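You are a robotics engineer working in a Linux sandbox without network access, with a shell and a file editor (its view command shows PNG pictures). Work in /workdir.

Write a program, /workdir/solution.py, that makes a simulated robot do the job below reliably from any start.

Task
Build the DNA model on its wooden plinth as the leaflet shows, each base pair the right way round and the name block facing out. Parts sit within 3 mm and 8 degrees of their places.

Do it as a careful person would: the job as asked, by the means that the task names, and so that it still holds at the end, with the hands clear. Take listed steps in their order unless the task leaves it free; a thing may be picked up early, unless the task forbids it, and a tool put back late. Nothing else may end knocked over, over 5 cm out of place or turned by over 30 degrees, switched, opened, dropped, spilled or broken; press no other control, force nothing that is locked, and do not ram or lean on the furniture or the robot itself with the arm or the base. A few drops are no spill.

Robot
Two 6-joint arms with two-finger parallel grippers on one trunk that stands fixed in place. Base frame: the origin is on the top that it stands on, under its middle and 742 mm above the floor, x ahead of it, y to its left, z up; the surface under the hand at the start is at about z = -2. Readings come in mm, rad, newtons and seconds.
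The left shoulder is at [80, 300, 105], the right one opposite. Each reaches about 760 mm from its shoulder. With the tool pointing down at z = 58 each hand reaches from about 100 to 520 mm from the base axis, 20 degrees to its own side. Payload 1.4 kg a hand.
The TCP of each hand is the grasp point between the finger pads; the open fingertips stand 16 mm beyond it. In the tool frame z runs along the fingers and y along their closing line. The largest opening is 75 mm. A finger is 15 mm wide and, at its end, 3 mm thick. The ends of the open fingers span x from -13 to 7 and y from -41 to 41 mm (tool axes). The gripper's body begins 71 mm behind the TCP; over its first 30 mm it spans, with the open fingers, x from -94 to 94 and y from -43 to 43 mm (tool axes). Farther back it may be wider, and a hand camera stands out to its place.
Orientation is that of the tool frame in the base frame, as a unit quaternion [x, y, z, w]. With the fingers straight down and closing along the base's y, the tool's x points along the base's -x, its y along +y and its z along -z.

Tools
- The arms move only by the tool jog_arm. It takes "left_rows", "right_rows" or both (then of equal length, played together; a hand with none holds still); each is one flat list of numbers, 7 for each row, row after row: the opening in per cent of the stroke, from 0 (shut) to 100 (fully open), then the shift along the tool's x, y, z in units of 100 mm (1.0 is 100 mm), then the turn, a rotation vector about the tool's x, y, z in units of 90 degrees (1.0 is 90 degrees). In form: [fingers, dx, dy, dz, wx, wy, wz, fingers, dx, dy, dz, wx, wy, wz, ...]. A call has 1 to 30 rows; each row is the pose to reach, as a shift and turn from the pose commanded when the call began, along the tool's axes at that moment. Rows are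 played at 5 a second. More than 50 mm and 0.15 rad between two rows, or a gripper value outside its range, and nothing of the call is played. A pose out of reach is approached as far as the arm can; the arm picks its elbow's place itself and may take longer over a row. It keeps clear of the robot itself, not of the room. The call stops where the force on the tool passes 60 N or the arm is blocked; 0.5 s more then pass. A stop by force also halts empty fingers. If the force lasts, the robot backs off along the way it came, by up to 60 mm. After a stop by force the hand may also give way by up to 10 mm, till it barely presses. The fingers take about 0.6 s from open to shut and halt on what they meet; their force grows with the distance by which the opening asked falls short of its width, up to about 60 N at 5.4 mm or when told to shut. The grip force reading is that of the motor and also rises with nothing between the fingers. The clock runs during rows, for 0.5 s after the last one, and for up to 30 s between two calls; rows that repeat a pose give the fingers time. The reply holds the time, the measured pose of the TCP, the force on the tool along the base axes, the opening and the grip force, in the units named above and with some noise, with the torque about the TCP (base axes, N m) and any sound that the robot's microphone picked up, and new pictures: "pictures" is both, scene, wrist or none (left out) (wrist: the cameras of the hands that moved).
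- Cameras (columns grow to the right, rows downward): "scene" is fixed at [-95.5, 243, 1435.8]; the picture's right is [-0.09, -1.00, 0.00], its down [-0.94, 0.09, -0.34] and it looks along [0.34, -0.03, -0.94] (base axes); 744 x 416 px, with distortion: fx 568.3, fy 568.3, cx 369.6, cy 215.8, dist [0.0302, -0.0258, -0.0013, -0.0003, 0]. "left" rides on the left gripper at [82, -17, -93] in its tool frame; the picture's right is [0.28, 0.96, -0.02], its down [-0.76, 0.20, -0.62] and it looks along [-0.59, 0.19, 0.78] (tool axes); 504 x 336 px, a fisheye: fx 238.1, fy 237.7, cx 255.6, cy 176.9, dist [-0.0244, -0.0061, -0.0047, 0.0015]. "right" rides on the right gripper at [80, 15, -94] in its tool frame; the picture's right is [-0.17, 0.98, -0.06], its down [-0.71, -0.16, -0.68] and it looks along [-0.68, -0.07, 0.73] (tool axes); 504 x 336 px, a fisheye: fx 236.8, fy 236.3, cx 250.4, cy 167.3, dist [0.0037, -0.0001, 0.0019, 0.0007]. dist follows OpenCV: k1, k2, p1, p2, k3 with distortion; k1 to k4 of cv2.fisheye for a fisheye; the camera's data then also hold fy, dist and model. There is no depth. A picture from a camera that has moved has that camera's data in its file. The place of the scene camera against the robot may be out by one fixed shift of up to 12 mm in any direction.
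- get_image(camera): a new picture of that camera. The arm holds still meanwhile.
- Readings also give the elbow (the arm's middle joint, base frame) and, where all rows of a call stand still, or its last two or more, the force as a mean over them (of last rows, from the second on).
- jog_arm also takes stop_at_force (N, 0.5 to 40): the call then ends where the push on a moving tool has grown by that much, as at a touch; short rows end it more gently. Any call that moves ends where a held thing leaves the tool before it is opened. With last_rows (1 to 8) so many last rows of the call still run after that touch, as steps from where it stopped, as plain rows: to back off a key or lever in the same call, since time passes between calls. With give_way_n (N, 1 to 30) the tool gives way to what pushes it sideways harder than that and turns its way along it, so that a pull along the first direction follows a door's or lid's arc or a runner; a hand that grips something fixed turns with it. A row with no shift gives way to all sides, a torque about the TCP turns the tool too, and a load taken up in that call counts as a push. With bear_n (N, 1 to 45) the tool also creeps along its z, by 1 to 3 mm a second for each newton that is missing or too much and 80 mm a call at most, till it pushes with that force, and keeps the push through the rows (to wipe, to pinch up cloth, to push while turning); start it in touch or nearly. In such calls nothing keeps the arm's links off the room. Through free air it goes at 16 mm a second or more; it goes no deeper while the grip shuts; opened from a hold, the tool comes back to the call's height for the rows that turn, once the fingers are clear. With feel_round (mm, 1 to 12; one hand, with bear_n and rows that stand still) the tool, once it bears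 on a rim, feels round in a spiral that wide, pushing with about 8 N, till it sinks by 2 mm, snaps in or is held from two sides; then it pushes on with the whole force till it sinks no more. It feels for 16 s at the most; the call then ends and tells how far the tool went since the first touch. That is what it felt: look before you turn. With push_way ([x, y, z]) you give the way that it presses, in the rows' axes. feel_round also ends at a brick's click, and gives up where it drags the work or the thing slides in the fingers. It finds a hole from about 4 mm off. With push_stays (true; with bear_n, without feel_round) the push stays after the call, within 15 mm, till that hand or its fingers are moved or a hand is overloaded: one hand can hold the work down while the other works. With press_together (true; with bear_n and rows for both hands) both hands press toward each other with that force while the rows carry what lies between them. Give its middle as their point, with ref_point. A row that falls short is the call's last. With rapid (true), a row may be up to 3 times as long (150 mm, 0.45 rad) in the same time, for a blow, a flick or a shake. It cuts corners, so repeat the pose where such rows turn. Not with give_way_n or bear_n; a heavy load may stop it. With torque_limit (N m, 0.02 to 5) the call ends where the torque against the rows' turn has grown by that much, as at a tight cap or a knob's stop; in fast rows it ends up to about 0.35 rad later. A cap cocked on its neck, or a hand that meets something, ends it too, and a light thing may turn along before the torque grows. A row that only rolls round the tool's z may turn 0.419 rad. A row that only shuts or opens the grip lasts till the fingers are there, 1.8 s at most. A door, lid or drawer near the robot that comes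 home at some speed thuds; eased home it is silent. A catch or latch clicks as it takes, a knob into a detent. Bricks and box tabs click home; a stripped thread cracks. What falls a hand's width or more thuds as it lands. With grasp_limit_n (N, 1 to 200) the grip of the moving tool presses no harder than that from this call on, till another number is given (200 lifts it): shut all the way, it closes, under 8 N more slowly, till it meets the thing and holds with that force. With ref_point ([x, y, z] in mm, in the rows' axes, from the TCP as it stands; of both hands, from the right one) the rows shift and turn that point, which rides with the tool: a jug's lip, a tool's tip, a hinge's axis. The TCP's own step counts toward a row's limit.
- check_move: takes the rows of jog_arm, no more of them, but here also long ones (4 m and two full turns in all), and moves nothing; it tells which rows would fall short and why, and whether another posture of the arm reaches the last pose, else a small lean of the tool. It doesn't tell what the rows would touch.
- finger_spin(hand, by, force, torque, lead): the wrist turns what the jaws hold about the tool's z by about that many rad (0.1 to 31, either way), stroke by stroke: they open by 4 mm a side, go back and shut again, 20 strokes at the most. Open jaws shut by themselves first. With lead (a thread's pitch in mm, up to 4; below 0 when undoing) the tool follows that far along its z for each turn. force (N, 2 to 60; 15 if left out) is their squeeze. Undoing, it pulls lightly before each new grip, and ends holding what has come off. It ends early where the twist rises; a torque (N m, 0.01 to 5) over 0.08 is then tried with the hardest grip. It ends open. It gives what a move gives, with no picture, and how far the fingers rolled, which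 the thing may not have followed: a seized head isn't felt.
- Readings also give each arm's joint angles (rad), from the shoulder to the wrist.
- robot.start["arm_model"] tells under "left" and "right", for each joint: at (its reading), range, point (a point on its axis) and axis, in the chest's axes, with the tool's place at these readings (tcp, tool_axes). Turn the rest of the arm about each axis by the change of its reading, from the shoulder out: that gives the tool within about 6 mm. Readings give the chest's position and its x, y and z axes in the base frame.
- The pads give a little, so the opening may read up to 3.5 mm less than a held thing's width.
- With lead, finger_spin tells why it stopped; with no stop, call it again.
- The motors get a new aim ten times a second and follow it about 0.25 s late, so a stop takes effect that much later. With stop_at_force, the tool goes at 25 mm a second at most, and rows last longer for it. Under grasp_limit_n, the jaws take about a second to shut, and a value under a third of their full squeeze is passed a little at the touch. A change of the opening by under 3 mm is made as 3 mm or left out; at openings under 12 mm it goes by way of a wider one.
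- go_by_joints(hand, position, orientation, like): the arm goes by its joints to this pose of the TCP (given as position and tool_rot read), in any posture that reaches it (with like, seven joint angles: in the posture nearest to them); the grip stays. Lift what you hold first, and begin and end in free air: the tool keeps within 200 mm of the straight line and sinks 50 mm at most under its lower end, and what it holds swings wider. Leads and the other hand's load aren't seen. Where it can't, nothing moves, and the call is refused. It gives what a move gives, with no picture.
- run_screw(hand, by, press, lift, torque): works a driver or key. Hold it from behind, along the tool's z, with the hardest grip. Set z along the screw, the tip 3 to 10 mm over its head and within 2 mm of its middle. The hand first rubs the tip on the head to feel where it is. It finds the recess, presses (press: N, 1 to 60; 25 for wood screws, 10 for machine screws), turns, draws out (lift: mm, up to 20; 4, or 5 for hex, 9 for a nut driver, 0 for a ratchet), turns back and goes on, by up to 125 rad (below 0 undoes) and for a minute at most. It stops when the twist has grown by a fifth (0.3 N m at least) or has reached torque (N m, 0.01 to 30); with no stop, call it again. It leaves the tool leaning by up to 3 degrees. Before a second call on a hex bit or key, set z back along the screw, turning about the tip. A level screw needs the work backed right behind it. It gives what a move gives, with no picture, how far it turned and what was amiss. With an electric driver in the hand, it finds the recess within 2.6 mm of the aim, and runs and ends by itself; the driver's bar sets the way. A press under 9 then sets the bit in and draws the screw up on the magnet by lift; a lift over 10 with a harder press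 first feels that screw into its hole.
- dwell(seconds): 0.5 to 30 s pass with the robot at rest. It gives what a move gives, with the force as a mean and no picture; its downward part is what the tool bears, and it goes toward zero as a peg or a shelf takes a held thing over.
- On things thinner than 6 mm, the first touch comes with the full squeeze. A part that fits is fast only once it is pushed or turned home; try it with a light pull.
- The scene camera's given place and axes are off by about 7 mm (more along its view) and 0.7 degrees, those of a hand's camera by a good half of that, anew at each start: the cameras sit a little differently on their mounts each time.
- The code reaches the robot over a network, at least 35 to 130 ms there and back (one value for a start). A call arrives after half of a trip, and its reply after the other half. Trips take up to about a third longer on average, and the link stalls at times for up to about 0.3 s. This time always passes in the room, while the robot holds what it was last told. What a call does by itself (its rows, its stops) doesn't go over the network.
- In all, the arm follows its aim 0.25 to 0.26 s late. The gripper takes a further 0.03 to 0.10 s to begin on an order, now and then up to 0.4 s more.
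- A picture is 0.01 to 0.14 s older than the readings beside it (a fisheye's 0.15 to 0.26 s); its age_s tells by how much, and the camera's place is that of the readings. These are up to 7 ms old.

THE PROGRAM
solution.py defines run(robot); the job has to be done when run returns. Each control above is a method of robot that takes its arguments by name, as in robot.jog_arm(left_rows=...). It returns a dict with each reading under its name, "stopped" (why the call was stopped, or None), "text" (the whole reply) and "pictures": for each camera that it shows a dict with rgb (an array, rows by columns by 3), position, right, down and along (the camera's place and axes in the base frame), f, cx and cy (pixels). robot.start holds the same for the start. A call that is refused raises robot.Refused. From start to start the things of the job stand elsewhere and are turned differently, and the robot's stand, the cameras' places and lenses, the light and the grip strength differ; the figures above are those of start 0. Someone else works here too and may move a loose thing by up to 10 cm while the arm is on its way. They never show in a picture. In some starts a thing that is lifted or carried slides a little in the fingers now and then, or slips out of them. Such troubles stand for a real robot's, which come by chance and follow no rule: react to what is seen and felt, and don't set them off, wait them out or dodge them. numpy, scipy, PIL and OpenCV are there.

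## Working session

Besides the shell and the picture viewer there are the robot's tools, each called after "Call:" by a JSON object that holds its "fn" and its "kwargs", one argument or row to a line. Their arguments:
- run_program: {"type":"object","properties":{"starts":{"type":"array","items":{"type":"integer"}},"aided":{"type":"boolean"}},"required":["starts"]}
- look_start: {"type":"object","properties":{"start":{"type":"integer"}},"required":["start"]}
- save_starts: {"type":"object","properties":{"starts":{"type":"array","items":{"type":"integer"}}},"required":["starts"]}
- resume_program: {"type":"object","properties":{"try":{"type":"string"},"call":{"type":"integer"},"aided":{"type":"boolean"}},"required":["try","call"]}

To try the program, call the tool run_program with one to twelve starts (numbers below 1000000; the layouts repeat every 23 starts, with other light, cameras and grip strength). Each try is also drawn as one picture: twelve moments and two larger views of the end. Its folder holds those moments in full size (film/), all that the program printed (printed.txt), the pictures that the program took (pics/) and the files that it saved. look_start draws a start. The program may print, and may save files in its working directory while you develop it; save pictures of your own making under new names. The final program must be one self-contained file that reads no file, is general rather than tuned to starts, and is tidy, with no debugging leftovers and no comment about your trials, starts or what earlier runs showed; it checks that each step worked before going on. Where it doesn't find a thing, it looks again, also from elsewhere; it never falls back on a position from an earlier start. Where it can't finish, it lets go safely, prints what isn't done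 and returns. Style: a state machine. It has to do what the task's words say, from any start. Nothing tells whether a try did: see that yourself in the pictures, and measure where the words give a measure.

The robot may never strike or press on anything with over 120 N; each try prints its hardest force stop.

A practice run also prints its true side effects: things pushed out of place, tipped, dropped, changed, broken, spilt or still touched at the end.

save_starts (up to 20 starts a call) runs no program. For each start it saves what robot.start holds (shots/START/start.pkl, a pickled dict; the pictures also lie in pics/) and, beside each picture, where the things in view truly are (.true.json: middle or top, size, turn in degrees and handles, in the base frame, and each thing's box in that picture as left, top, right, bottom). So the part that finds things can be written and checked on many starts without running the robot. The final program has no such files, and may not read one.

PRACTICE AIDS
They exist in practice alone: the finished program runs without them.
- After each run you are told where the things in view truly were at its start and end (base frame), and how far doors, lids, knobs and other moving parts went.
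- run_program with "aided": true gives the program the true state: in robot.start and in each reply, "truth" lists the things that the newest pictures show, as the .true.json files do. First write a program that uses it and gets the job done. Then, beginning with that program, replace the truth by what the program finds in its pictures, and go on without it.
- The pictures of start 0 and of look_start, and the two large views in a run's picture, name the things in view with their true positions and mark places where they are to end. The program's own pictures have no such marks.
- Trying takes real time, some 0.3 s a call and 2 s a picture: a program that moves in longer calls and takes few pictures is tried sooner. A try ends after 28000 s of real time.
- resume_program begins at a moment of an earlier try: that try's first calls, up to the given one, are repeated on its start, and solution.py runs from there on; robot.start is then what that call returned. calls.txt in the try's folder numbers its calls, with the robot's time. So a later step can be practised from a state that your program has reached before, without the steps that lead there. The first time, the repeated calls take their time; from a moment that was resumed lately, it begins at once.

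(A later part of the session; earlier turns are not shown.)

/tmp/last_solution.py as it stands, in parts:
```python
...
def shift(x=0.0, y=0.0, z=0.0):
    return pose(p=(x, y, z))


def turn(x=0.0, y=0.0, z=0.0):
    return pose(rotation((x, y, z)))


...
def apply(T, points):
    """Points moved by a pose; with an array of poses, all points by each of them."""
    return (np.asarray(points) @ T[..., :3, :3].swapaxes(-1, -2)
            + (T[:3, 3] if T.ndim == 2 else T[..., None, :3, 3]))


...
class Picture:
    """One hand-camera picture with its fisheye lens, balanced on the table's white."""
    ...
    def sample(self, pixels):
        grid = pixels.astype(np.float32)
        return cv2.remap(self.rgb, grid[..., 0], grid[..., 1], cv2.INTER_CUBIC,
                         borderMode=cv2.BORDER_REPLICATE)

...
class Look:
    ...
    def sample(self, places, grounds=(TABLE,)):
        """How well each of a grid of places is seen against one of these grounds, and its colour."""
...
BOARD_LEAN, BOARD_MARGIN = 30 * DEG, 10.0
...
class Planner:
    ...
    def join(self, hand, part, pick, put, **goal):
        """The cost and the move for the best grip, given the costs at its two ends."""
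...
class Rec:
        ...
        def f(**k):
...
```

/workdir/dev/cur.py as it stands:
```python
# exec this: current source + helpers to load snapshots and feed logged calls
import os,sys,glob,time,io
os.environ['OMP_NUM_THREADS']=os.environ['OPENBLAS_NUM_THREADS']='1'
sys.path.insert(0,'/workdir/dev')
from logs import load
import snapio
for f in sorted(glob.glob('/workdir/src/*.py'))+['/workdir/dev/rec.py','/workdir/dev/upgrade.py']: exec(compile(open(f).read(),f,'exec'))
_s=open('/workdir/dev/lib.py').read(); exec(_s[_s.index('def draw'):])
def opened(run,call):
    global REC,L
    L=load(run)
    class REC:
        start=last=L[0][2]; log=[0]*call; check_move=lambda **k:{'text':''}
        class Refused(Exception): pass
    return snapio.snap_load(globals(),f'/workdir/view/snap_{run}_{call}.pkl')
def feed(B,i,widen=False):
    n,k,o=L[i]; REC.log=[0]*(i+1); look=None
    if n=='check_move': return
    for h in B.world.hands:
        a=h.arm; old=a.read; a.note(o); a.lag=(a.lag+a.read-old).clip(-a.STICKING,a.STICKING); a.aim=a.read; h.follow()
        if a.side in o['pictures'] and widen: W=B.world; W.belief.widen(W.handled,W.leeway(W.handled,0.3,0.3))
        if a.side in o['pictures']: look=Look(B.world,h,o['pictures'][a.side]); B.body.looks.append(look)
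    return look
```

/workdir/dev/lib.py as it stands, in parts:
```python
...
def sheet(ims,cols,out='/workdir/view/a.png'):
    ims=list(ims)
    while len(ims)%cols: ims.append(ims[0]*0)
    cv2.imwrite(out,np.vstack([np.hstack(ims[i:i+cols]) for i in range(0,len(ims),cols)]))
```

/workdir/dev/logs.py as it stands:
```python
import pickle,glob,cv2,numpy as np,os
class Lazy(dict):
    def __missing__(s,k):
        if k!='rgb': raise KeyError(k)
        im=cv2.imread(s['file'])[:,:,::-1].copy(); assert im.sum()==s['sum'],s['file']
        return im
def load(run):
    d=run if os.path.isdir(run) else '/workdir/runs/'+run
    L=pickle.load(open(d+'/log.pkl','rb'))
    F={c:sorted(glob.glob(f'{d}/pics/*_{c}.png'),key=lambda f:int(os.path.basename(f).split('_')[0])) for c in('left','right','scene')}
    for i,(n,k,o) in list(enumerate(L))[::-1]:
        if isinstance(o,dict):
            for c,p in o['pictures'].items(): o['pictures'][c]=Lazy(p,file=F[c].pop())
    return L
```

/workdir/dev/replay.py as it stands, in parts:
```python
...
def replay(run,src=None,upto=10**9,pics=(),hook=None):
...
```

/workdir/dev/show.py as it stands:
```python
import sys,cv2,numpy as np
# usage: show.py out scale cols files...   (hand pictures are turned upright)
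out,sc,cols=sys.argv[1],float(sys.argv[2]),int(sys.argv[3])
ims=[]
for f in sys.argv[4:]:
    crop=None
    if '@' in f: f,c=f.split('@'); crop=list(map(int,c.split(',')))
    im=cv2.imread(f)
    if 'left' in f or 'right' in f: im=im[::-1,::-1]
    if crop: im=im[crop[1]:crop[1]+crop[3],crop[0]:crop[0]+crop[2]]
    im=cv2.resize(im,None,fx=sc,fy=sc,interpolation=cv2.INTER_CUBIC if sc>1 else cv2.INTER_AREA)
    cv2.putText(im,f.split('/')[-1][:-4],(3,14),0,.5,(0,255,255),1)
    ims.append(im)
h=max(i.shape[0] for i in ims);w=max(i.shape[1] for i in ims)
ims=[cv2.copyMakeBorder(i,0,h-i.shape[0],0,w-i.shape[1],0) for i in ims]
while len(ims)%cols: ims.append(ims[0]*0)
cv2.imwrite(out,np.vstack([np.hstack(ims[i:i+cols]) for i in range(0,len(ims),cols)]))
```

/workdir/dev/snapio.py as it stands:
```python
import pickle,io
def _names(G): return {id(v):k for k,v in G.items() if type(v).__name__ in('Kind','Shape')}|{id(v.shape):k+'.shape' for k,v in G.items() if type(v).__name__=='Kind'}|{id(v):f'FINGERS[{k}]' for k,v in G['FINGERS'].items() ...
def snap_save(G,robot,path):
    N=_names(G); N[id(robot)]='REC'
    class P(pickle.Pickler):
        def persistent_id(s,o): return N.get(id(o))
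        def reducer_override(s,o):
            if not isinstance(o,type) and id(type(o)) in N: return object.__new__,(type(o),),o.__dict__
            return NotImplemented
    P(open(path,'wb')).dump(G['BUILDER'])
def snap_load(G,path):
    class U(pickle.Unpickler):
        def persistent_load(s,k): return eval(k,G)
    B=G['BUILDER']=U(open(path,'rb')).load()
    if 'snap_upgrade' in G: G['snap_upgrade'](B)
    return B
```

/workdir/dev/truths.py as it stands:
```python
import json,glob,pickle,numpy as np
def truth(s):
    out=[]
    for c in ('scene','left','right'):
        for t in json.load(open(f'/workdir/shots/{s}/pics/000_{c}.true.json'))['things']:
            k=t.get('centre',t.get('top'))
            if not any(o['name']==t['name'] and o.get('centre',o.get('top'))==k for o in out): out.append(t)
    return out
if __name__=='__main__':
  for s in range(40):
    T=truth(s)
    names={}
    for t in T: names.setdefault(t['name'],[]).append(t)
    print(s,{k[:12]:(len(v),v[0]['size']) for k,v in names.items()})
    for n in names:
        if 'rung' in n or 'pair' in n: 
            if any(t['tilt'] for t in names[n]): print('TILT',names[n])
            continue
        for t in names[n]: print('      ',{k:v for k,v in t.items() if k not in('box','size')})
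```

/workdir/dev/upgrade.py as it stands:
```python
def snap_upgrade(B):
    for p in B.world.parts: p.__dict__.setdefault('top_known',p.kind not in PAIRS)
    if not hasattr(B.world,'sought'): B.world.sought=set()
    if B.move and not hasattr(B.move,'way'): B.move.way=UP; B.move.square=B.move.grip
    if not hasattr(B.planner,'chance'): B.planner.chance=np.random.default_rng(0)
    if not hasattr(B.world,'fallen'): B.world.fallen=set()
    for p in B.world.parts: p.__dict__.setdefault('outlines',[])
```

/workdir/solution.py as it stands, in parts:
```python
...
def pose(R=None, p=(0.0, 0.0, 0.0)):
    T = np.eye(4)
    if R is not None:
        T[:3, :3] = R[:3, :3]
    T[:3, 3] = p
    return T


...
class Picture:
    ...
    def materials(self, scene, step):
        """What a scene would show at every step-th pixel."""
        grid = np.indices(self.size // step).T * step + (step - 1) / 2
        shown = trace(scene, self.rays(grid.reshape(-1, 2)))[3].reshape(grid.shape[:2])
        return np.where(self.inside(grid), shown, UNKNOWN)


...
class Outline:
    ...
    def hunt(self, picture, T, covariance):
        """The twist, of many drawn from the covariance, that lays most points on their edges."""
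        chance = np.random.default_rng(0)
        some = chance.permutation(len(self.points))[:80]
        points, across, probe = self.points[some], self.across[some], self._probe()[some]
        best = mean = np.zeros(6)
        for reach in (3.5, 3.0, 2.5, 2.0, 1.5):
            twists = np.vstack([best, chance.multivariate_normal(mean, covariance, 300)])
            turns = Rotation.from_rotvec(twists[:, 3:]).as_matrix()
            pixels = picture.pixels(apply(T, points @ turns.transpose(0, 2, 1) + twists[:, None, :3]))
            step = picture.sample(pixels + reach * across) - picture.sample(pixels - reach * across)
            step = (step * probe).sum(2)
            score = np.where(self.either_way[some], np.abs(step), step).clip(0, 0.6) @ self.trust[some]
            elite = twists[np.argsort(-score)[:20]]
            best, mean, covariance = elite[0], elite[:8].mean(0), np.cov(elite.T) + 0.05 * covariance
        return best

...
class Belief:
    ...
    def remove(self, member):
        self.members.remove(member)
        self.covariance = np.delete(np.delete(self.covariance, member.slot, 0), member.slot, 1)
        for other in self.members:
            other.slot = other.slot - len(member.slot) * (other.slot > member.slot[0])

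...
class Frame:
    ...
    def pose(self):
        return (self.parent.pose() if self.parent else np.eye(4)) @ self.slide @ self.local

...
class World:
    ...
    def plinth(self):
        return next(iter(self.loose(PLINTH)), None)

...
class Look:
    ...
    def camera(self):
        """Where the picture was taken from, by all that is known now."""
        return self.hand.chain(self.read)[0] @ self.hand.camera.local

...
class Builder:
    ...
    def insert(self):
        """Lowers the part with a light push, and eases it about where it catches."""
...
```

```bash
cd /workdir && cat dev/surv2.py; ls -d runs/*/log.pkl | wc -l; grep -n "def is_open" -A10 src/h_world.py; python - <<'E'
import json
d=json.load(open('/workdir/shots/13/pics/000_scene.true.json')) if __import__('os').path.exists('/workdir/shots/13/pics/000_scene.true.json') else None
print(type(d), (d if not isinstance(d,list) else [t.get('name') for t in d]) if d else __import__('glob').glob('/workdir/shots/13/*/*'))
E
```

```text
# surv2.py RUN...: replays the survey with the current solution; compares with truth
import sys,time; sys.path.insert(0,'/workdir/dev')
from replay import *
out=sys.stdout
for run in sys.argv[1:]:
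    sys.stdout=open('/dev/null','w'); first=[]
    def hook(G,R,lk):
        if lk.world.plinth: first.append(R.i)
    t=time.time(); G=replay(run,'/workdir/solution.py',7,hook=hook); W=G['W']
    T=[x for e in G['REC'].L[:8] for x in e[2].get('truth',[]) if 'plinth' in x['name']]
    P=W.plinth; e=P and T and (np.round(P.pose()[:2,3]-T[0]['centre'][:2]).tolist(),round((np.degrees(G['yaw_of'](P.pose()))-T[0]['yaw']+180)%360-180))
    print(run[-7:],[len(W.loose(k)) for k in G['KINDS']],first[:1],e,'%.0fs'%(time.time()-t),file=out,flush=True)
158
294:    def is_open(self, places):
295-        """Whether a part could lie at these places (x, y): near an arm, but not in its foot."""
296-        reach = cdist(places, [hand.arm.kin.base[:2] for hand in self.hands]).min(1)
297-        return (reach > 85) & (reach < 720) & (np.linalg.norm(places, axis=1) > 80)
298-
299-    def is_table(self, places):
300-        """Whether these places (x, y) lie between things that have been seen on the table."""
301-        edges = ConvexHull(self.on_table).equations
302-        return (places @ edges[:, :2].T + edges[:, 2]).max(1) < -10
303-
304-    def add(self, kind, T, astray=False):
<class 'dict'> {'time_s': 0.0, 'things': [{'name': 'model plinth', 'centre': [241.0, 120.0, 19.0], 'size': [146.0, 146.0, 55.0], 'yaw': 81.0, 'tilt': 0, 'foot_top_z': [-9.0, 46.0], 'box': [324, 229, 399, 304]}, {'name': 'name block', 'centre': [346.0, -266.0, 1.0], 'size': [73.0, 17.0, 21.0], 'yaw': -45.0, 'tilt': 0, 'foot_top_z': [-9.0, 12.0], 'box': [503, 253, 532, 274]}, {'name': 'backbone rung', 'centre': [374.0, 252.0, 4.0], 'size': [133.0, 50.0, 27.0], 'yaw': 0.0, 'tilt': 0, 'foot_top_z': [-9.0, 18.0], 'box': [316, 183, 337, 230]}, {'name': 'green and red base pair', 'centre': [262.0, -92.0, -5.0], 'size':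 [92.0, 23.0, 9.0], 'yaw': -177.0, 'tilt': 0, 'foot_top_z': [-9.0, 0.0], 'box': [437, 261, 451, 297]}, {'name': 'backbone rung', 'centre': [264.0, 282.0, 4.0], 'size': [133.0, 50.0, 27.0], 'yaw': -92.0, 'tilt': 0, 'foot_top_z': [-9.0, 18.0], 'box': [285, 234, 328, 253]}, {'name': 'green and red base pair', 'centre': [382.0, -150.0, -5.0], 'size': [92.0, 23.0, 9.0], 'yaw': -178.0, 'tilt': 0, 'foot_top_z': [-9.0, 0.0], 'box': [468, 222, 482, 258]}, {'name': 'backbone rung', 'centre': [309.0, 421.0, 4.0], 'size': [133.0, 50.0, 27.0], 'yaw': -22.0, 'tilt': 0, 'foot_top_z': [-9.0, 18.0], 'box': [253, 209, 260, 215]}, {'name': 'yellow and blue base pair', 'centre': [118.0, -63.0, -5.0], 'size': [92.0, 23.0, 9.0], 'yaw': 177.0, 'tilt': 0, 'foot_top_z': [-9.0, 0.0], 'box': [412, 314, 429, 352]}, {'name': 'backbone rung', 'centre': [375.0, 521.0, 4.0], 'size': [133.0, 50.0, 27.0], 'yaw': -16.0, 'tilt': 0, 'foot_top_z': [-9.0, 18.0], 'box': [215, 160, 248, 204]}, {'name': 'yellow and blue base pair', 'centre': [391.0, 74.0, -5.0], 'size': [92.0, 23.0, 9.0], 'yaw': -35.0, 'tilt': 0, 'foot_top_z': [-9.0, 0.0], 'box': [378, 204, 407, 230]}, {'name': 'backbone rung', 'centre': [445.0, 146.0, 4.0], 'size': [133.0, 50.0, 27.0], 'yaw': 146.0, 'tilt': 0, 'foot_top_z': [-9.0, 18.0], 'box': [352, 171, 390, 210]}, {'name': 'yellow and blue base pair', 'centre': [177.0, -140.0, -5.0], 'size': [92.0, 23.0, 9.0], 'yaw': 7.0, 'tilt': 0, 'foot_top_z': [-9.0, 0.0], 'box': [450, 297, 463, 336]}, {'name': 'backbone rung', 'centre': [497.0, 330.0, 4.0], 'size': [133.0, 50.0, 27.0], 'yaw': -3.0, 'tilt': 0, 'foot_top_z': [-9.0, 18.0], 'box': [302, 170, 313, 180]}, {'name': 'green and red base pair', 'centre': [407.0, -192.0, -5.0], 'size': [92.0, 23.0, 9.0], 'yaw': 0.0, 'tilt': 0, 'foot_top_z': [-9.0,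 0.0], 'box': [485, 218, 499, 252]}, {'name': 'backbone rung', 'centre': [609.0, 378.0, 4.0], 'size': [133.0, 50.0, 27.0], 'yaw': 142.0, 'tilt': 0, 'foot_top_z': [-9.0, 18.0]}, {'name': 'green and red base pair', 'centre': [394.0, 0.0, -5.0], 'size': [92.0, 23.0, 9.0], 'yaw': -9.0, 'tilt': 0, 'foot_top_z': [-9.0, 0.0], 'box': [410, 205, 429, 239]}]}
```

```bash
cd /workdir && cat dev/replay.py; cat dev/snap.py | head -30; cat dev/lib.py | sed -n '/def draw/,$p'
```

```text
# replay.py RUN [solution file] [-p call call ...]: feeds a try's replies to the program again
import os
os.environ['OMP_NUM_THREADS']=os.environ['OPENBLAS_NUM_THREADS']='1'
import sys
sys.path.insert(0,'/workdir/dev')
from logs import load
import numpy as np,cv2
class End(BaseException): pass
class Replay:
    class Refused(Exception): pass
    def __init__(s,L,upto=10**9): s.L=L; s.i=0; s.start=L[0][2]; s.upto=upto; s.last=s.start; s.log=[0]; s.warned=False
    def __getattr__(s,n):
        def f(**k):
            if n=='check_move' and (s.i+1>=len(s.L) or s.L[s.i+1][0]!=n): return {'text':''}
            s.i+=1
            if s.i>=len(s.L) or s.i>s.upto: raise End
            n0,k0,o=s.L[s.i]; s.log.append(0)
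            if n0!=n or set(k)-{'like'}!=set(k0)-{'like'}: print('DIVERGED at',s.i,n,list(k),n0,list(k0)); raise End
            if isinstance(o,str): raise s.Refused(o)
            s.last=o if 'clock' in o else s.last; return o
        return f
def replay(run,src=None,upto=10**9,pics=(),hook=None):
    d=run if os.path.isdir(run) else '/workdir/runs/'+run
    src=src or d+'/solution.py'
    if not os.path.exists(src): src='/workdir/solution.py'
    G={'__name__':'sol'}; exec(compile(open(src).read(),src,'exec'),G)
    R=G['REC']=Replay(load(d),upto); G['LOOKS']=looks={}
    init=G['Look'].__init__
    def spy(self,*a,**k):
        init(self,*a,**k); G['W']=self.world
        if R.i in pics: looks.setdefault(R.i,[]).append(self)
        if hook: hook(G,R,self)
    G['Look'].__init__=spy
    try: G.get('_run',G['run'])(R)
    except End: pass
    return G
if __name__=='__main__':
    a=sys.argv[1:]; pics=[]
    if '-p' in a: pics=list(map(int,a[a.index('-p')+1:])); a=a[:a.index('-p')]
    if pics and not os.environ.get('V'): sys.stdout=open('/dev/null','w')
    G=replay(a[0],a[1] if a[1:] else None,max(pics) if pics else 10**9,pics)
    if pics:
        s=open('/workdir/dev/lib.py').read(); exec(s[s.index('def draw'):],G)
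        G['sheet']([G['draw'](l,float(os.environ.get('SC',1.5))) for k in pics for l in G['LOOKS'].get(k,[])],int(os.environ.get('COLS',2)))
# snap.py RUN call...: pickles the Builder as it is just before each of these calls is made
import sys,io; sys.path.insert(0,'/workdir/dev')
import replay as rp, snapio, os
run=sys.argv[1]; calls=list(map(int,sys.argv[2:])); GG={}
old=rp.Replay.__getattr__
def ga(s,n):
    f=old(s,n)
    def g(**k):
        if s.i+1 in calls: snapio.snap_save(GG['G'],s,f'/workdir/view/snap_{os.path.basename(run)}_{s.i+1}.pkl')
        return f(**k)
    return g
rp.Replay.__getattr__=ga; sys.stdout=io.StringIO()
rp.replay(run,upto=max(calls)-1,hook=lambda G,R,l:GG.update(G=G))
def draw(look,sc=2):
    import os
    pic=look.picture
    im=cv2.resize((np.sqrt(pic.rgb[:,:,::-1].clip(0,9))*220).clip(0,255).astype(np.uint8),None,fx=sc,fy=sc,interpolation=cv2.INTER_CUBIC)
    txt=[]
    for f,c in [(f,(0,0,255)) for k,f in look.misfits.items() if k not in look.fits]+[(f,(0,255,0)) for f in look.fits.values()]:
        if not f.count: continue
        for u,m in zip(pic.pixels(apply(f.pose,f.outline.points)),f.matched):
            x,y=((u+.5)*sc).astype(int); im[max(y-1,0):y+1,max(x-1,0):x+1]=c if m else (255,0,255)
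        txt.append((pic.pixels(f.pose[:3,3]),f'{f.quality:.2f}',c))
    im=im[::-1,::-1].copy()
    for u,t,c in txt: cv2.putText(im,t,tuple(((pic.size-u)*sc).astype(int)+(8,14)),0,.4,(0,0,0),1)
    if os.environ.get('CROP'): h,w=im.shape[:2]; im=im[int(h*.17):int(h*.9),int(w*.3):int(w*.75)]
    return im
def sheet(ims,cols,out='/workdir/view/a.png'):
    ims=list(ims)
    while len(ims)%cols: ims.append(ims[0]*0)
    cv2.imwrite(out,np.vstack([np.hstack(ims[i:i+cols]) for i in range(0,len(ims),cols)]))
```

```bash
cd /workdir && mkdir -p view/lf && cat > dev/leafvol.py <<'E'
# leafvol.py k n: replays the surveys (k-th of n shares) and stores the colour volume that find_leaflet sees
import sys,time,glob,pickle; sys.path.insert(0,'/workdir/dev')
from replay import *
out=sys.stdout
runs={}
for d in sorted(glob.glob('/workdir/runs/0[23]*_start*/log.pkl')):
    r=d.split('/')[-2]
    if int(r[:3])>=27: runs[int(r.split('start')[1])]=r
src=open('/workdir/solution.py').read().replace("    chance = np.random.default_rng(0)\n    guesses = chance.uniform((380","    KEEP.append((colour, views.reshape(counts), corner))\n    chance = np.random.default_rng(0)\n    guesses = chance.uniform((380")+"\nKEEP=[]\n"
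k,n=map(int,sys.argv[1:3]); f=f'/tmp/lv{k}.py'; open(f,'w').write(src)
for s in sorted(runs)[k::n]:
    sys.stdout=open('/dev/null','w')
    G=replay(runs[s],f,7); W=G['W']
    if not G['KEEP']: print(s,'none',file=out); continue
    c,v,corner=G['KEEP'][0]
    T,size=W.leaflet
    pickle.dump(dict(run=runs[s],colour=c.astype(np.float16),views=v.astype(np.float16),corner=corner,found=(*T[:2,3],G['yaw_of'](T),size),on_table=np.array(W.on_table),kit=W.size,plinth=W.plinth and W.plinth.pose(),parts=[(p.kind.name,p.pose()) for p in W.parts]),open(f'/workdir/view/lf/{s}.pkl','wb'))
E
(time python dev/leafvol.py 0 2 & python dev/leafvol.py 1 2; wait) 2>&1 | tail; ls view/lf | wc -l
```

```text
bash: line 764: 16628 Killed                     python dev/leafvol.py 1 2

real	6m15.704s
user	5m6.159s
sys	0m42.141s
62
```

```bash
cd /workdir && cat > /tmp/lf0.py <<'E'
import pickle,glob,numpy as np
D={int(f.split('/')[-1][:-4]):pickle.load(open(f,'rb')) for f in glob.glob('view/lf/*.pkl')}
for l in range(23):
    print(l,' | '.join('%d: %.0f %.0f %.0f° %.2f (k%.2f)'%(s,*D[s]['found'][:2],np.degrees(D[s]['found'][2]),D[s]['found'][3],D[s]['kit']) for s in sorted(D) if s%23==l))
E
python /tmp/lf0.py
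```

```text
0 92: 526 -2 -9° 0.94 (k0.98) | 115: 526 -5 -8° 0.97 (k0.98) | 138: 526 -5 -8° 0.97 (k0.98)
1 93: 497 97 -7° 1.07 (k1.07) | 116: 511 106 -0° 1.15 (k1.07) | 139: 492 98 -11° 1.10 (k1.07)
2 94: 576 -277 3° 1.02 (k0.97) | 117: 605 -276 8° 1.12 (k0.97) | 140: 617 -383 23° 1.14 (k0.97)
3 95: 542 -253 13° 1.12 (k0.96) | 118: 547 -252 12° 1.12 (k0.96)
4 96: 545 -228 1° 1.02 (k0.94) | 119: 545 -228 1° 1.01 (k0.95)
5 97: 502 -325 5° 1.12 (k0.94) | 120: 506 -336 -3° 1.07 (k0.94)
6 98: 553 92 -2° 1.07 (k1.02) | 121: 537 86 -2° 1.01 (k1.02)
7 99: 531 -329 11° 1.08 (k1.02) | 122: 518 -319 -3° 0.97 (k1.02)
8 100: 516 86 -4° 1.04 (k0.96) | 123: 514 85 -4° 1.04 (k0.96)
9 101: 493 32 -9° 1.01 (k1.07) | 124: 493 32 -9° 1.02 (k1.07)
10 102: 569 -246 6° 0.98 (k1.00) | 125: 568 -247 7° 0.98 (k0.99)
11 103: 539 -337 0° 1.14 (k0.92) | 126: 541 -338 -2° 1.14 (k0.92)
12 81: 568 -141 3° 1.03 (k0.98) | 104: 561 -140 5° 1.03 (k0.98) | 127: 564 -138 4° 1.00 (k0.98)
13 82: 518 18 -8° 0.96 (k1.04) | 105: 518 18 -8° 0.96 (k1.04) | 128: 517 19 -9° 0.96 (k1.04) | 220: 515 -95 -2° 1.19 (k1.04)
14 83: 524 114 -3° 1.08 (k0.93) | 106: 508 110 -7° 1.02 (k0.93) | 129: 507 110 -4° 1.01 (k0.93)
15 84: 529 39 -2° 1.12 (k0.96) | 107: 530 17 8° 1.16 (k0.96) | 130: 530 18 8° 1.17 (k0.96)
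16 85: 492 -0 -7° 1.02 (k1.06) | 108: 499 -1 -5° 1.02 (k1.07) | 131: 486 0 -6° 0.99 (k1.07) | 200: 490 1 -6° 0.99 (k1.07)
17 86: 473 134 2° 1.12 (k1.02) | 109: 484 138 6° 1.11 (k1.02) | 132: 479 140 4° 1.11 (k1.02)
18 87: 557 -231 15° 1.26 (k1.02) | 110: 565 -245 12° 1.12 (k1.02) | 133: 586 -256 10° 1.07 (k1.02)
19 88: 511 166 -0° 0.98 (k1.04) | 111: 519 168 5° 1.07 (k1.04) | 134: 523 168 -3° 0.99 (k1.04)
20 89: 532 -232 8° 1.21 (k0.96) | 112: 538 -233 9° 1.21 (k0.96) | 135: 540 -230 6° 1.19 (k0.96)
21 90: 568 118 -1° 1.20 (k1.05) | 113: 547 106 -0° 1.13 (k1.06) | 136: 548 106 -0° 1.13 (k1.05)
22 91: 536 140 1° 1.08 (k0.94) | 114: 536 141 1° 1.09 (k0.94) | 137: 551 142 2° 1.15 (k0.94)
```

```bash
cd /workdir; ls runs/037_start220/pics | head -30 | tr '\n' ' '; python dev/show.py view/a.png 0.75 4 $(ls runs/037_start220/pics/*.png | head -13 | tail -12)
```

```text
000_left.json 000_left.png 000_right.json 000_right.png 000_scene.json 000_scene.png 003_left.json 003_left.png 003_right.json 003_right.png 004_left.json 004_left.png 004_right.json 004_right.png 006_left.json 006_left.png 006_right.json 006_right.png 007_left.json 007_left.png 007_right.json 007_right.png 009_left.json 009_left.png 009_right.json 009_right.png 014_left.json 014_left.png 017_left.json 017_left.png 
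```

View /workdir/view/a.png

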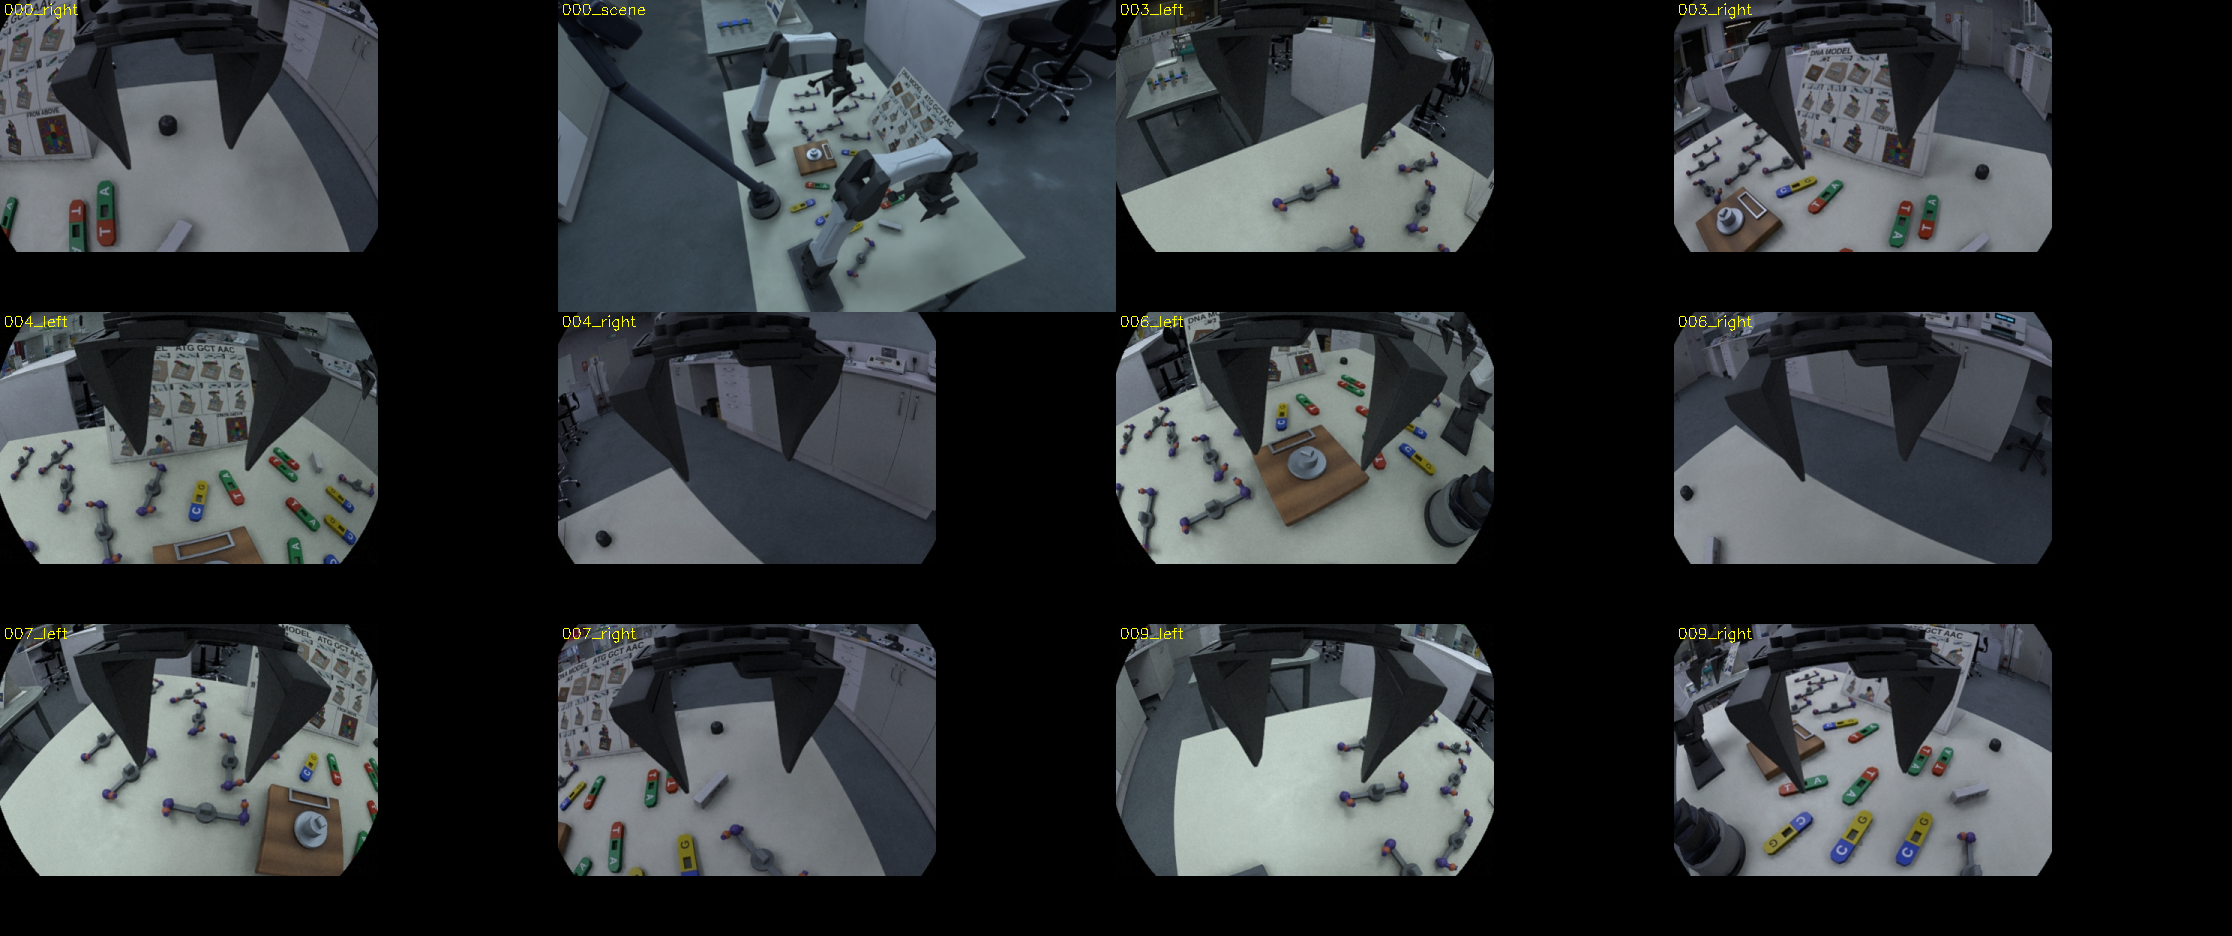

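```bash
cd /workdir && sed -n 95,160p src/j_leaflet.py; sed -n '/^class Picture/,/^class Outline/p' src/d_view.py | head -90; grep -n "STRAND" -B2 -A22 src/c_kit.py | sed -n 1,50p
```

```text
    loose = np.diag(spread((1.5, 1.5, 0.5), (0.2, 0.2, 2)) ** 2)
    for guess, score in guesses:
        if BOARD.distance(apply(inverse(world.leaflet[0]), guess[None, :3, 3]) / world.leaflet[1]) < 20:
            continue
        fits = [Fit(look.picture, [(BLOCK.shape, inverse(look.camera()) @ guess, world.size), *look.seen_scene],
                    0, look.camera()[2, :3], loose) for look in looks]
        score *= sum((fit.quality - 0.4) * fit.count for fit in fits) / (30 + sum(fit.count for fit in fits))
        DEBUG("block guess", guess[:3, 3], tilt_of(guess) / DEG, 100 * score)
        if score > best:
            found, best = guess, score
    return found


# The strokes of the name on the block, in half millimetres.
NAME = ([(8, 1), (8, 18), (16, 18), (21, 13), (21, 6), (16, 1), (8, 1)], [(27, 18), (27, 1), (39, 18), (39, 1)],
        [(45, 18), (53, 1), (61, 18)], [(48, 12), (58, 12)])


def lettering(look, block):
    """The broad side (-1 or 1) that the block turns to the camera, and how the name stands on it.

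    That is 1 for upright, -1 for upside down, 0 for a blank side and None where the picture leaves a doubt.
    """
    def strokes(shade, blur):
        shade = cv2.GaussianBlur(shade.astype(np.float32), (0, 0), blur)
        return shade - cv2.blur(shade, (13, 1))

    eye = apply(inverse(block.pose()), look.hand.camera.pose()[:3, 3])
    side = np.sign(eye[1])
    x, z = np.meshgrid(-side * np.arange(-30, 30, 0.5), np.arange(18.5, 0, -0.5))
    pixels, shown = look.shown(block, np.c_[x.ravel(), np.full(x.size, side * BLOCK.shape.high[1]), z.ravel()])
    face = strokes(np.log(look.picture.sample(pixels.reshape(*x.shape, 2)).mean(2).clip(0.02)), 1.2)
    name = strokes(cv2.polylines(np.ones((20, 70)), [np.array(line) for line in NAME], False, 0, 2), 1.9)
    matches = {way: (cv2.matchTemplate(face[::way, ::way][:30], name, cv2.TM_CCOEFF_NORMED).clip(0)
                     * cv2.matchTemplate(face[::way, ::way][:30], name, cv2.TM_CCOEFF)).max() / (name ** 2).sum()
               for way in (1, -1)}
    way, match = max(matches.items(), key=lambda item: item[1])
    plain_to_see = shown.mean() > 0.8 and abs(eye[1]) * 190 ** 2 > 0.25 * np.linalg.norm(eye) ** 3
    DEBUG("lettering", side, float(matches[1]), float(matches[-1]), shown.mean(), eye)
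    return side, way if match > 0.15 else 0 if match < 0.05 and plain_to_see else None


def slot_in(look, cap):
    """The turn of the slot in the cap's underside, and how well a dark slot matches the picture."""
    T, size = inverse(look.hand.camera.pose()) @ cap.pose(), look.world.size
    grid = np.mgrid[-26:26.1:0.5, -26:26.1:0.5, 0:1][..., 0].transpose(1, 2, 0)
    shade = look.picture.sample(look.picture.pixels(apply(T, grid * size))).mean(2)
    shade = cv2.GaussianBlur(shade.astype(float), (0, 0), 1.2)
    face = grid[26:-26, 26:-26]
    disc = (np.linalg.norm(face, axis=2) < 12.5) / (np.linalg.norm(face, axis=2) < 12.5).sum()
    variance = cv2.filter2D(shade ** 2, -1, disc) - cv2.filter2D(shade, -1, disc) ** 2
    matches = {}
    for yaw in np.arange(-90, 90, 2) * DEG:
        outside = ((np.abs(face @ about(2, yaw))[..., :2] - (8.3, 5.4)).max(2) / 0.8).clip(-1, 1)
        pattern = outside - (outside * disc).sum()
        match = cv2.filter2D(shade, -1, pattern * disc) / np.sqrt((pattern ** 2 * disc).sum() * (variance + 1e-5))
        matches[yaw] = match[26:-26, 26:-26].max()
    return max(matches.items(), key=lambda item: item[1])


class Picture:
    """One hand-camera picture with its fisheye lens, balanced on the table's white."""

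    def __init__(self, data):
        self.focal = np.array([data["f"], data.get("fy", data["f"])])
        self.centre = np.array([data["cx"], data["cy"]])
        self.distortion = np.asarray(data["dist"], float)
        self.raw = np.asarray(data["rgb"], np.float32)
        self.size = np.array(self.raw.shape[1::-1])
        u, _, vt = np.linalg.svd(np.c_[data["right"], data["down"], data["along"]])
        self.read_pose = pose(u @ vt, data["position"])
        self.rgb = None

    def _bent(self, angle):
        return angle * np.polyval(np.r_[self.distortion[::-1], 1.0], angle ** 2)

    def pixels(self, points):
        r = np.maximum(np.hypot(points[..., 0], points[..., 1]), 1e-9)
        stretch = self._bent(np.arctan2(r, points[..., 2]).clip(0, 1.5)) / r
        return points[..., :2] * stretch[..., None] * self.focal + self.centre

    def rays(self, pixels):
        flat = (np.asarray(pixels, float) - self.centre) / self.focal
        grid = np.linspace(0, 1.5, 400)
        angle = np.interp(np.linalg.norm(flat, axis=-1), self._bent(grid), grid)[..., None]
        return np.concatenate([unit(flat) * np.sin(angle), np.cos(angle)], axis=-1)

    def inside(self, pixels, margin=4):
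        """Whether pixels lie within the frame and within the lens's round field."""
        framed = ((pixels >= margin) & (pixels <= self.size - 1 - margin)).all(-1)
        return framed & (np.linalg.norm(pixels - self.centre, axis=-1) < 0.49 * self.size[0] - margin)

    def sample(self, pixels):
        grid = pixels.astype(np.float32)
        return cv2.remap(self.rgb, grid[..., 0], grid[..., 1], cv2.INTER_CUBIC,
                         borderMode=cv2.BORDER_REPLICATE)

    def balance(self, camera, white):
        """Takes the bright, colourless stretch of the near table as white, if it shows."""
        pixels = np.mgrid[0:self.size[0]:6, 0:self.size[1]:6].reshape(2, -1).T
        steep = (self.rays(pixels) @ camera[2, :3] < -0.45) & self.inside(pixels)
        colours = self.raw[pixels[steep, 1], pixels[steep, 0]]
        colours = colours[colours.min(1) > 0.62 * colours.max(1)]
        if len(colours) > 20:
            low, high = np.percentile(colours.sum(1), (72, 96))
            bright = colours[(colours.sum(1) >= low) & (colours.sum(1) <= high)]
            white = np.maximum(np.median(bright, axis=0), 20.0)
        self.rgb = self.raw / white.astype(np.float32)
        return white

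    def materials(self, scene, step):
        """What a scene would show at every step-th pixel."""
        grid = np.indices(self.size // step).T * step + (step - 1) / 2
        shown = trace(scene, self.rays(grid.reshape(-1, 2)))[3].reshape(grid.shape[:2])
        return np.where(self.inside(grid), shown, UNKNOWN)


def colour_masks(rgb):
    """For each material, the pixels that could show it."""
    hue, saturation, value = cv2.split(cv2.cvtColor(cv2.GaussianBlur(rgb, (0, 0), 0.7), cv2.COLOR_RGB2HSV))
    coloured = (saturation > 0.3) & (saturation * value > 0.09)
    hues = {RED: (335, 372), ORANGE: (0, 34), YELLOW: (32, 72), GREEN: (85, 170), BLUE: (200, 243),
            PURPLE: (240, 300)}
    masks = {material: coloured & ((hue - low) % 360 < high - low) for material, (low, high) in hues.items()}
    masks[WOOD] = (saturation > 0.18) & (saturation * value > 0.07) & (np.abs(hue - 25) < 21)
    smooth = cv2.GaussianBlur(value, (0, 0), 1.0)
    around = cv2.morphologyEx(smooth, cv2.MORPH_CLOSE, np.ones((61, 61), np.uint8))
    masks[STEEL] = ~coloured
    bluish = (saturation > 0.06) & (np.abs(hue - 215) < 45)
    masks[GREY] = (~coloured & (value > 0.2 * around)) * (0.5 * (value < 0.8 * around) + 0.5 * bluish)
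    masks[TABLE] = ~coloured & (smooth > 0.7 * around) & (smooth > 0.5)
    masks[BLACK] = ~coloured & (value < 0.42 * around) & (around > 0.55)
    return masks


def trace(scene, rays):
    """What rays from the camera meet in a scene of (shape, pose in the camera, size) entries."""
    depth, entry = np.full(len(rays), np.inf), np.full(len(rays), -1)
    solid, material = np.full(len(rays), -1), np.full(len(rays), TABLE)
    normal = np.zeros((len(rays), 3))
    for number, (shape, T, size) in enumerate(scene):
        near = np.flatnonzero(T[:3, 3] @ T[:3, 3] - (rays @ T[:3, 3]) ** 2 < (shape.reach * size) ** 2)
        if not len(near):
            continue
        ray, far, which, facing = shape.cast(inverse(T)[:3, 3] / size, rays[near] @ T[:3, :3])
        nearer = far * size < depth[near[ray]]
        ray = near[ray[nearer]]
        depth[ray], entry[ray], solid[ray] = far[nearer] * size, number, which[nearer]
        material[ray], normal[ray] = shape.material[which[nearer]], facing[nearer] @ T[:3, :3].T
    return depth, entry, solid, material, normal
4-
5-# The leaflet's strand from the plinth up, and where its first base points on the plinth.
6:STRAND = "ATGGCTAAC"
7-FIRST_TURN, TWIST, RISE = -20 * DEG, 36 * DEG, 18.7
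8-HUB_HEIGHT, PAIR_HEIGHT, PEG_TOP = 9.7, 8.1, 25.8
9-PLINTH_TOP, PLINTH_HUB, FRAME_Y = 20.8, 46.1, -53.0
10-CAP_MIDDLE = 11.0
11-# The cap can rest on its foot, on its dome or on its side.
12-CAP_LIES = np.vstack([about(0, np.array([0, np.pi])), about(2, np.arange(0, 360, 30) * DEG) @ about(0, np.pi / 2)])
13-
14-
15-def rung_shape():
16-    solids = [(lathe((15, 0), (15, HUB_HEIGHT)), GREY), (peg(8, 5, HUB_HEIGHT, PEG_TOP, 1.9), GREY)]
17-    balls = []
18-    sugar, phosphate = (55, 0, 9.5), (52.6, 16.05, 18.45)
19-    backbone = [(54.15, -9.95, 3.9), sugar, phosphate, (50.1, 22.8, 22.2)]
20-    for T in (turn(), turn(z=np.pi)):
21-        solids.append((apply(T, box(12, 55, -3.9, 3.9, 2.0, 7.7)), GREY))
22-        solids += [(apply(T, rod(a, b, 3.5)), PURPLE) for a, b in zip(backbone, backbone[1:])]
23-        balls += [(apply(T, sugar), 8.1, PURPLE), (apply(T, phosphate), 5.65, ORANGE)]
24-    return Shape(solids, balls)
25-
26-
27-def pair_shape(long_colour, short_colour):
28-    def end(x):
```

```bash
cd /workdir && cat > dev/leafvol.py <<'E'
# leafvol.py RUN: replays the survey and stores its looks (view/lf/START.pkl)
import sys,time,glob,pickle; sys.path.insert(0,'/workdir/dev')
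from replay import *
run=sys.argv[1]; s=int(run.split('start')[1])
src=open('/tmp/lv_base.py').read().replace("    chance = np.random.default_rng(0)\n    guesses = chance.uniform((380","    KEEP.append([dict(rgb=(l.picture.rgb.clip(0,2)*127).round().astype(np.uint8),pic={k:v for k,v in vars(l.picture).items() if np.size(v)<50},mat=l.picture.materials(l.seen_scene,4),camera=l.camera()) for l in looks])\n    chance = np.random.default_rng(0)\n    guesses = chance.uniform((380")+"\nKEEP=[]\n"
f=f'/tmp/lv{s}.py'; open(f,'w').write(src)
sys.stdout=open('/dev/null','w')
G=replay(run,f,7); W=G['W']; os.remove(f)
T,size=W.leaflet
pickle.dump(dict(run=run,looks=G['KEEP'][0],floor=W.floor,found=(*T[:2,3],G['yaw_of'](T),size),on_table=np.array(W.on_table),kit=W.size),open(f'/workdir/view/lf/{s}.pkl','wb'))
E
cp solution.py /tmp/lv_base.py; df -h /workdir | tail -1; free -g | head -2
python - <<'E' > /tmp/runs.txt
import glob
runs={}
for d in sorted(glob.glob('/workdir/runs/0[123]*_start*/log.pkl')):
    r=d.split('/')[-2]
    if int(r[:3])>=27: runs[int(r.split('start')[1])]=r
print('\n'.join(runs.values()))
E
time xargs -P2 -n1 python dev/leafvol.py < /tmp/runs.txt 2>&1 | tail -5; ls view/lf | wc -l; du -sh view/lf
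```

```text
/dev/vda        252G   25G   57G  30% /
               total        used        free      shared  buff/cache   available
Mem:               3           0           3           0           0           3
63
429M	view/lf
real	5m59.912s
user	10m18.920s
sys	1m11.118s
```

```bash
cd /workdir && cat > dev/lf.py <<'E'
# exec this: stored surveys as light Look objects
exec(open('/workdir/dev/cur.py').read())
import pickle,types
class LightLook(Look):
    def __init__(s,d):
        s.picture=p=Picture.__new__(Picture); vars(p).update(d['pic']); p.rgb=d['rgb'].astype(np.float32)/127
        p.materials=lambda *a: d['mat']; s.seen_scene=None; s.camera=lambda: d['camera']
def survey_of(s):
    d=pickle.load(open(f'/workdir/view/lf/{s}.pkl','rb'))
    return types.SimpleNamespace(floor=d['floor'],on_table=list(d['on_table']),size=d['kit'],found=d['found']),[LightLook(l) for l in d['looks']]
STARTS=sorted(int(f.split('/')[-1][:-4]) for f in glob.glob('/workdir/view/lf/*.pkl'))
def board_grid(g,floor,step=1.0,u=(230,-230),v=(330,-30)):
    side,slope=np.meshgrid(np.arange(u[0],u[1],-step),np.arange(v[0],v[1],-step))
    P=np.stack([slope*np.sin(BOARD_LEAN),side,slope*np.cos(BOARD_LEAN)],-1)*g[3]
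    return apply(shift(g[0],g[1],floor)@turn(z=g[2]),P)
def rectified(W,looks,g,step=1.0):
    P=board_grid(g,W.floor,step); a=b=0
    for l in looks:
        w,rgb=l.sample(P); a=a+w[...,None]*rgb; b=b+w[...,None]
    return ((a/(b+1e-6))[...,::-1]*230).clip(0,255).astype(np.uint8)
E
cat > /tmp/q.py <<'E'
exec(open('dev/lf.py').read())
ims=[]
for s in (92,93,94,95,96,100,101,102,103,82,85,112):
    W,looks=survey_of(s); im=rectified(W,looks,W.found); cv2.putText(im,str(s),(5,15),0,.5,(0,255,255)); ims.append(im)
sheet(ims,4)
E
python /tmp/q.py
```

```text
(no output)
```

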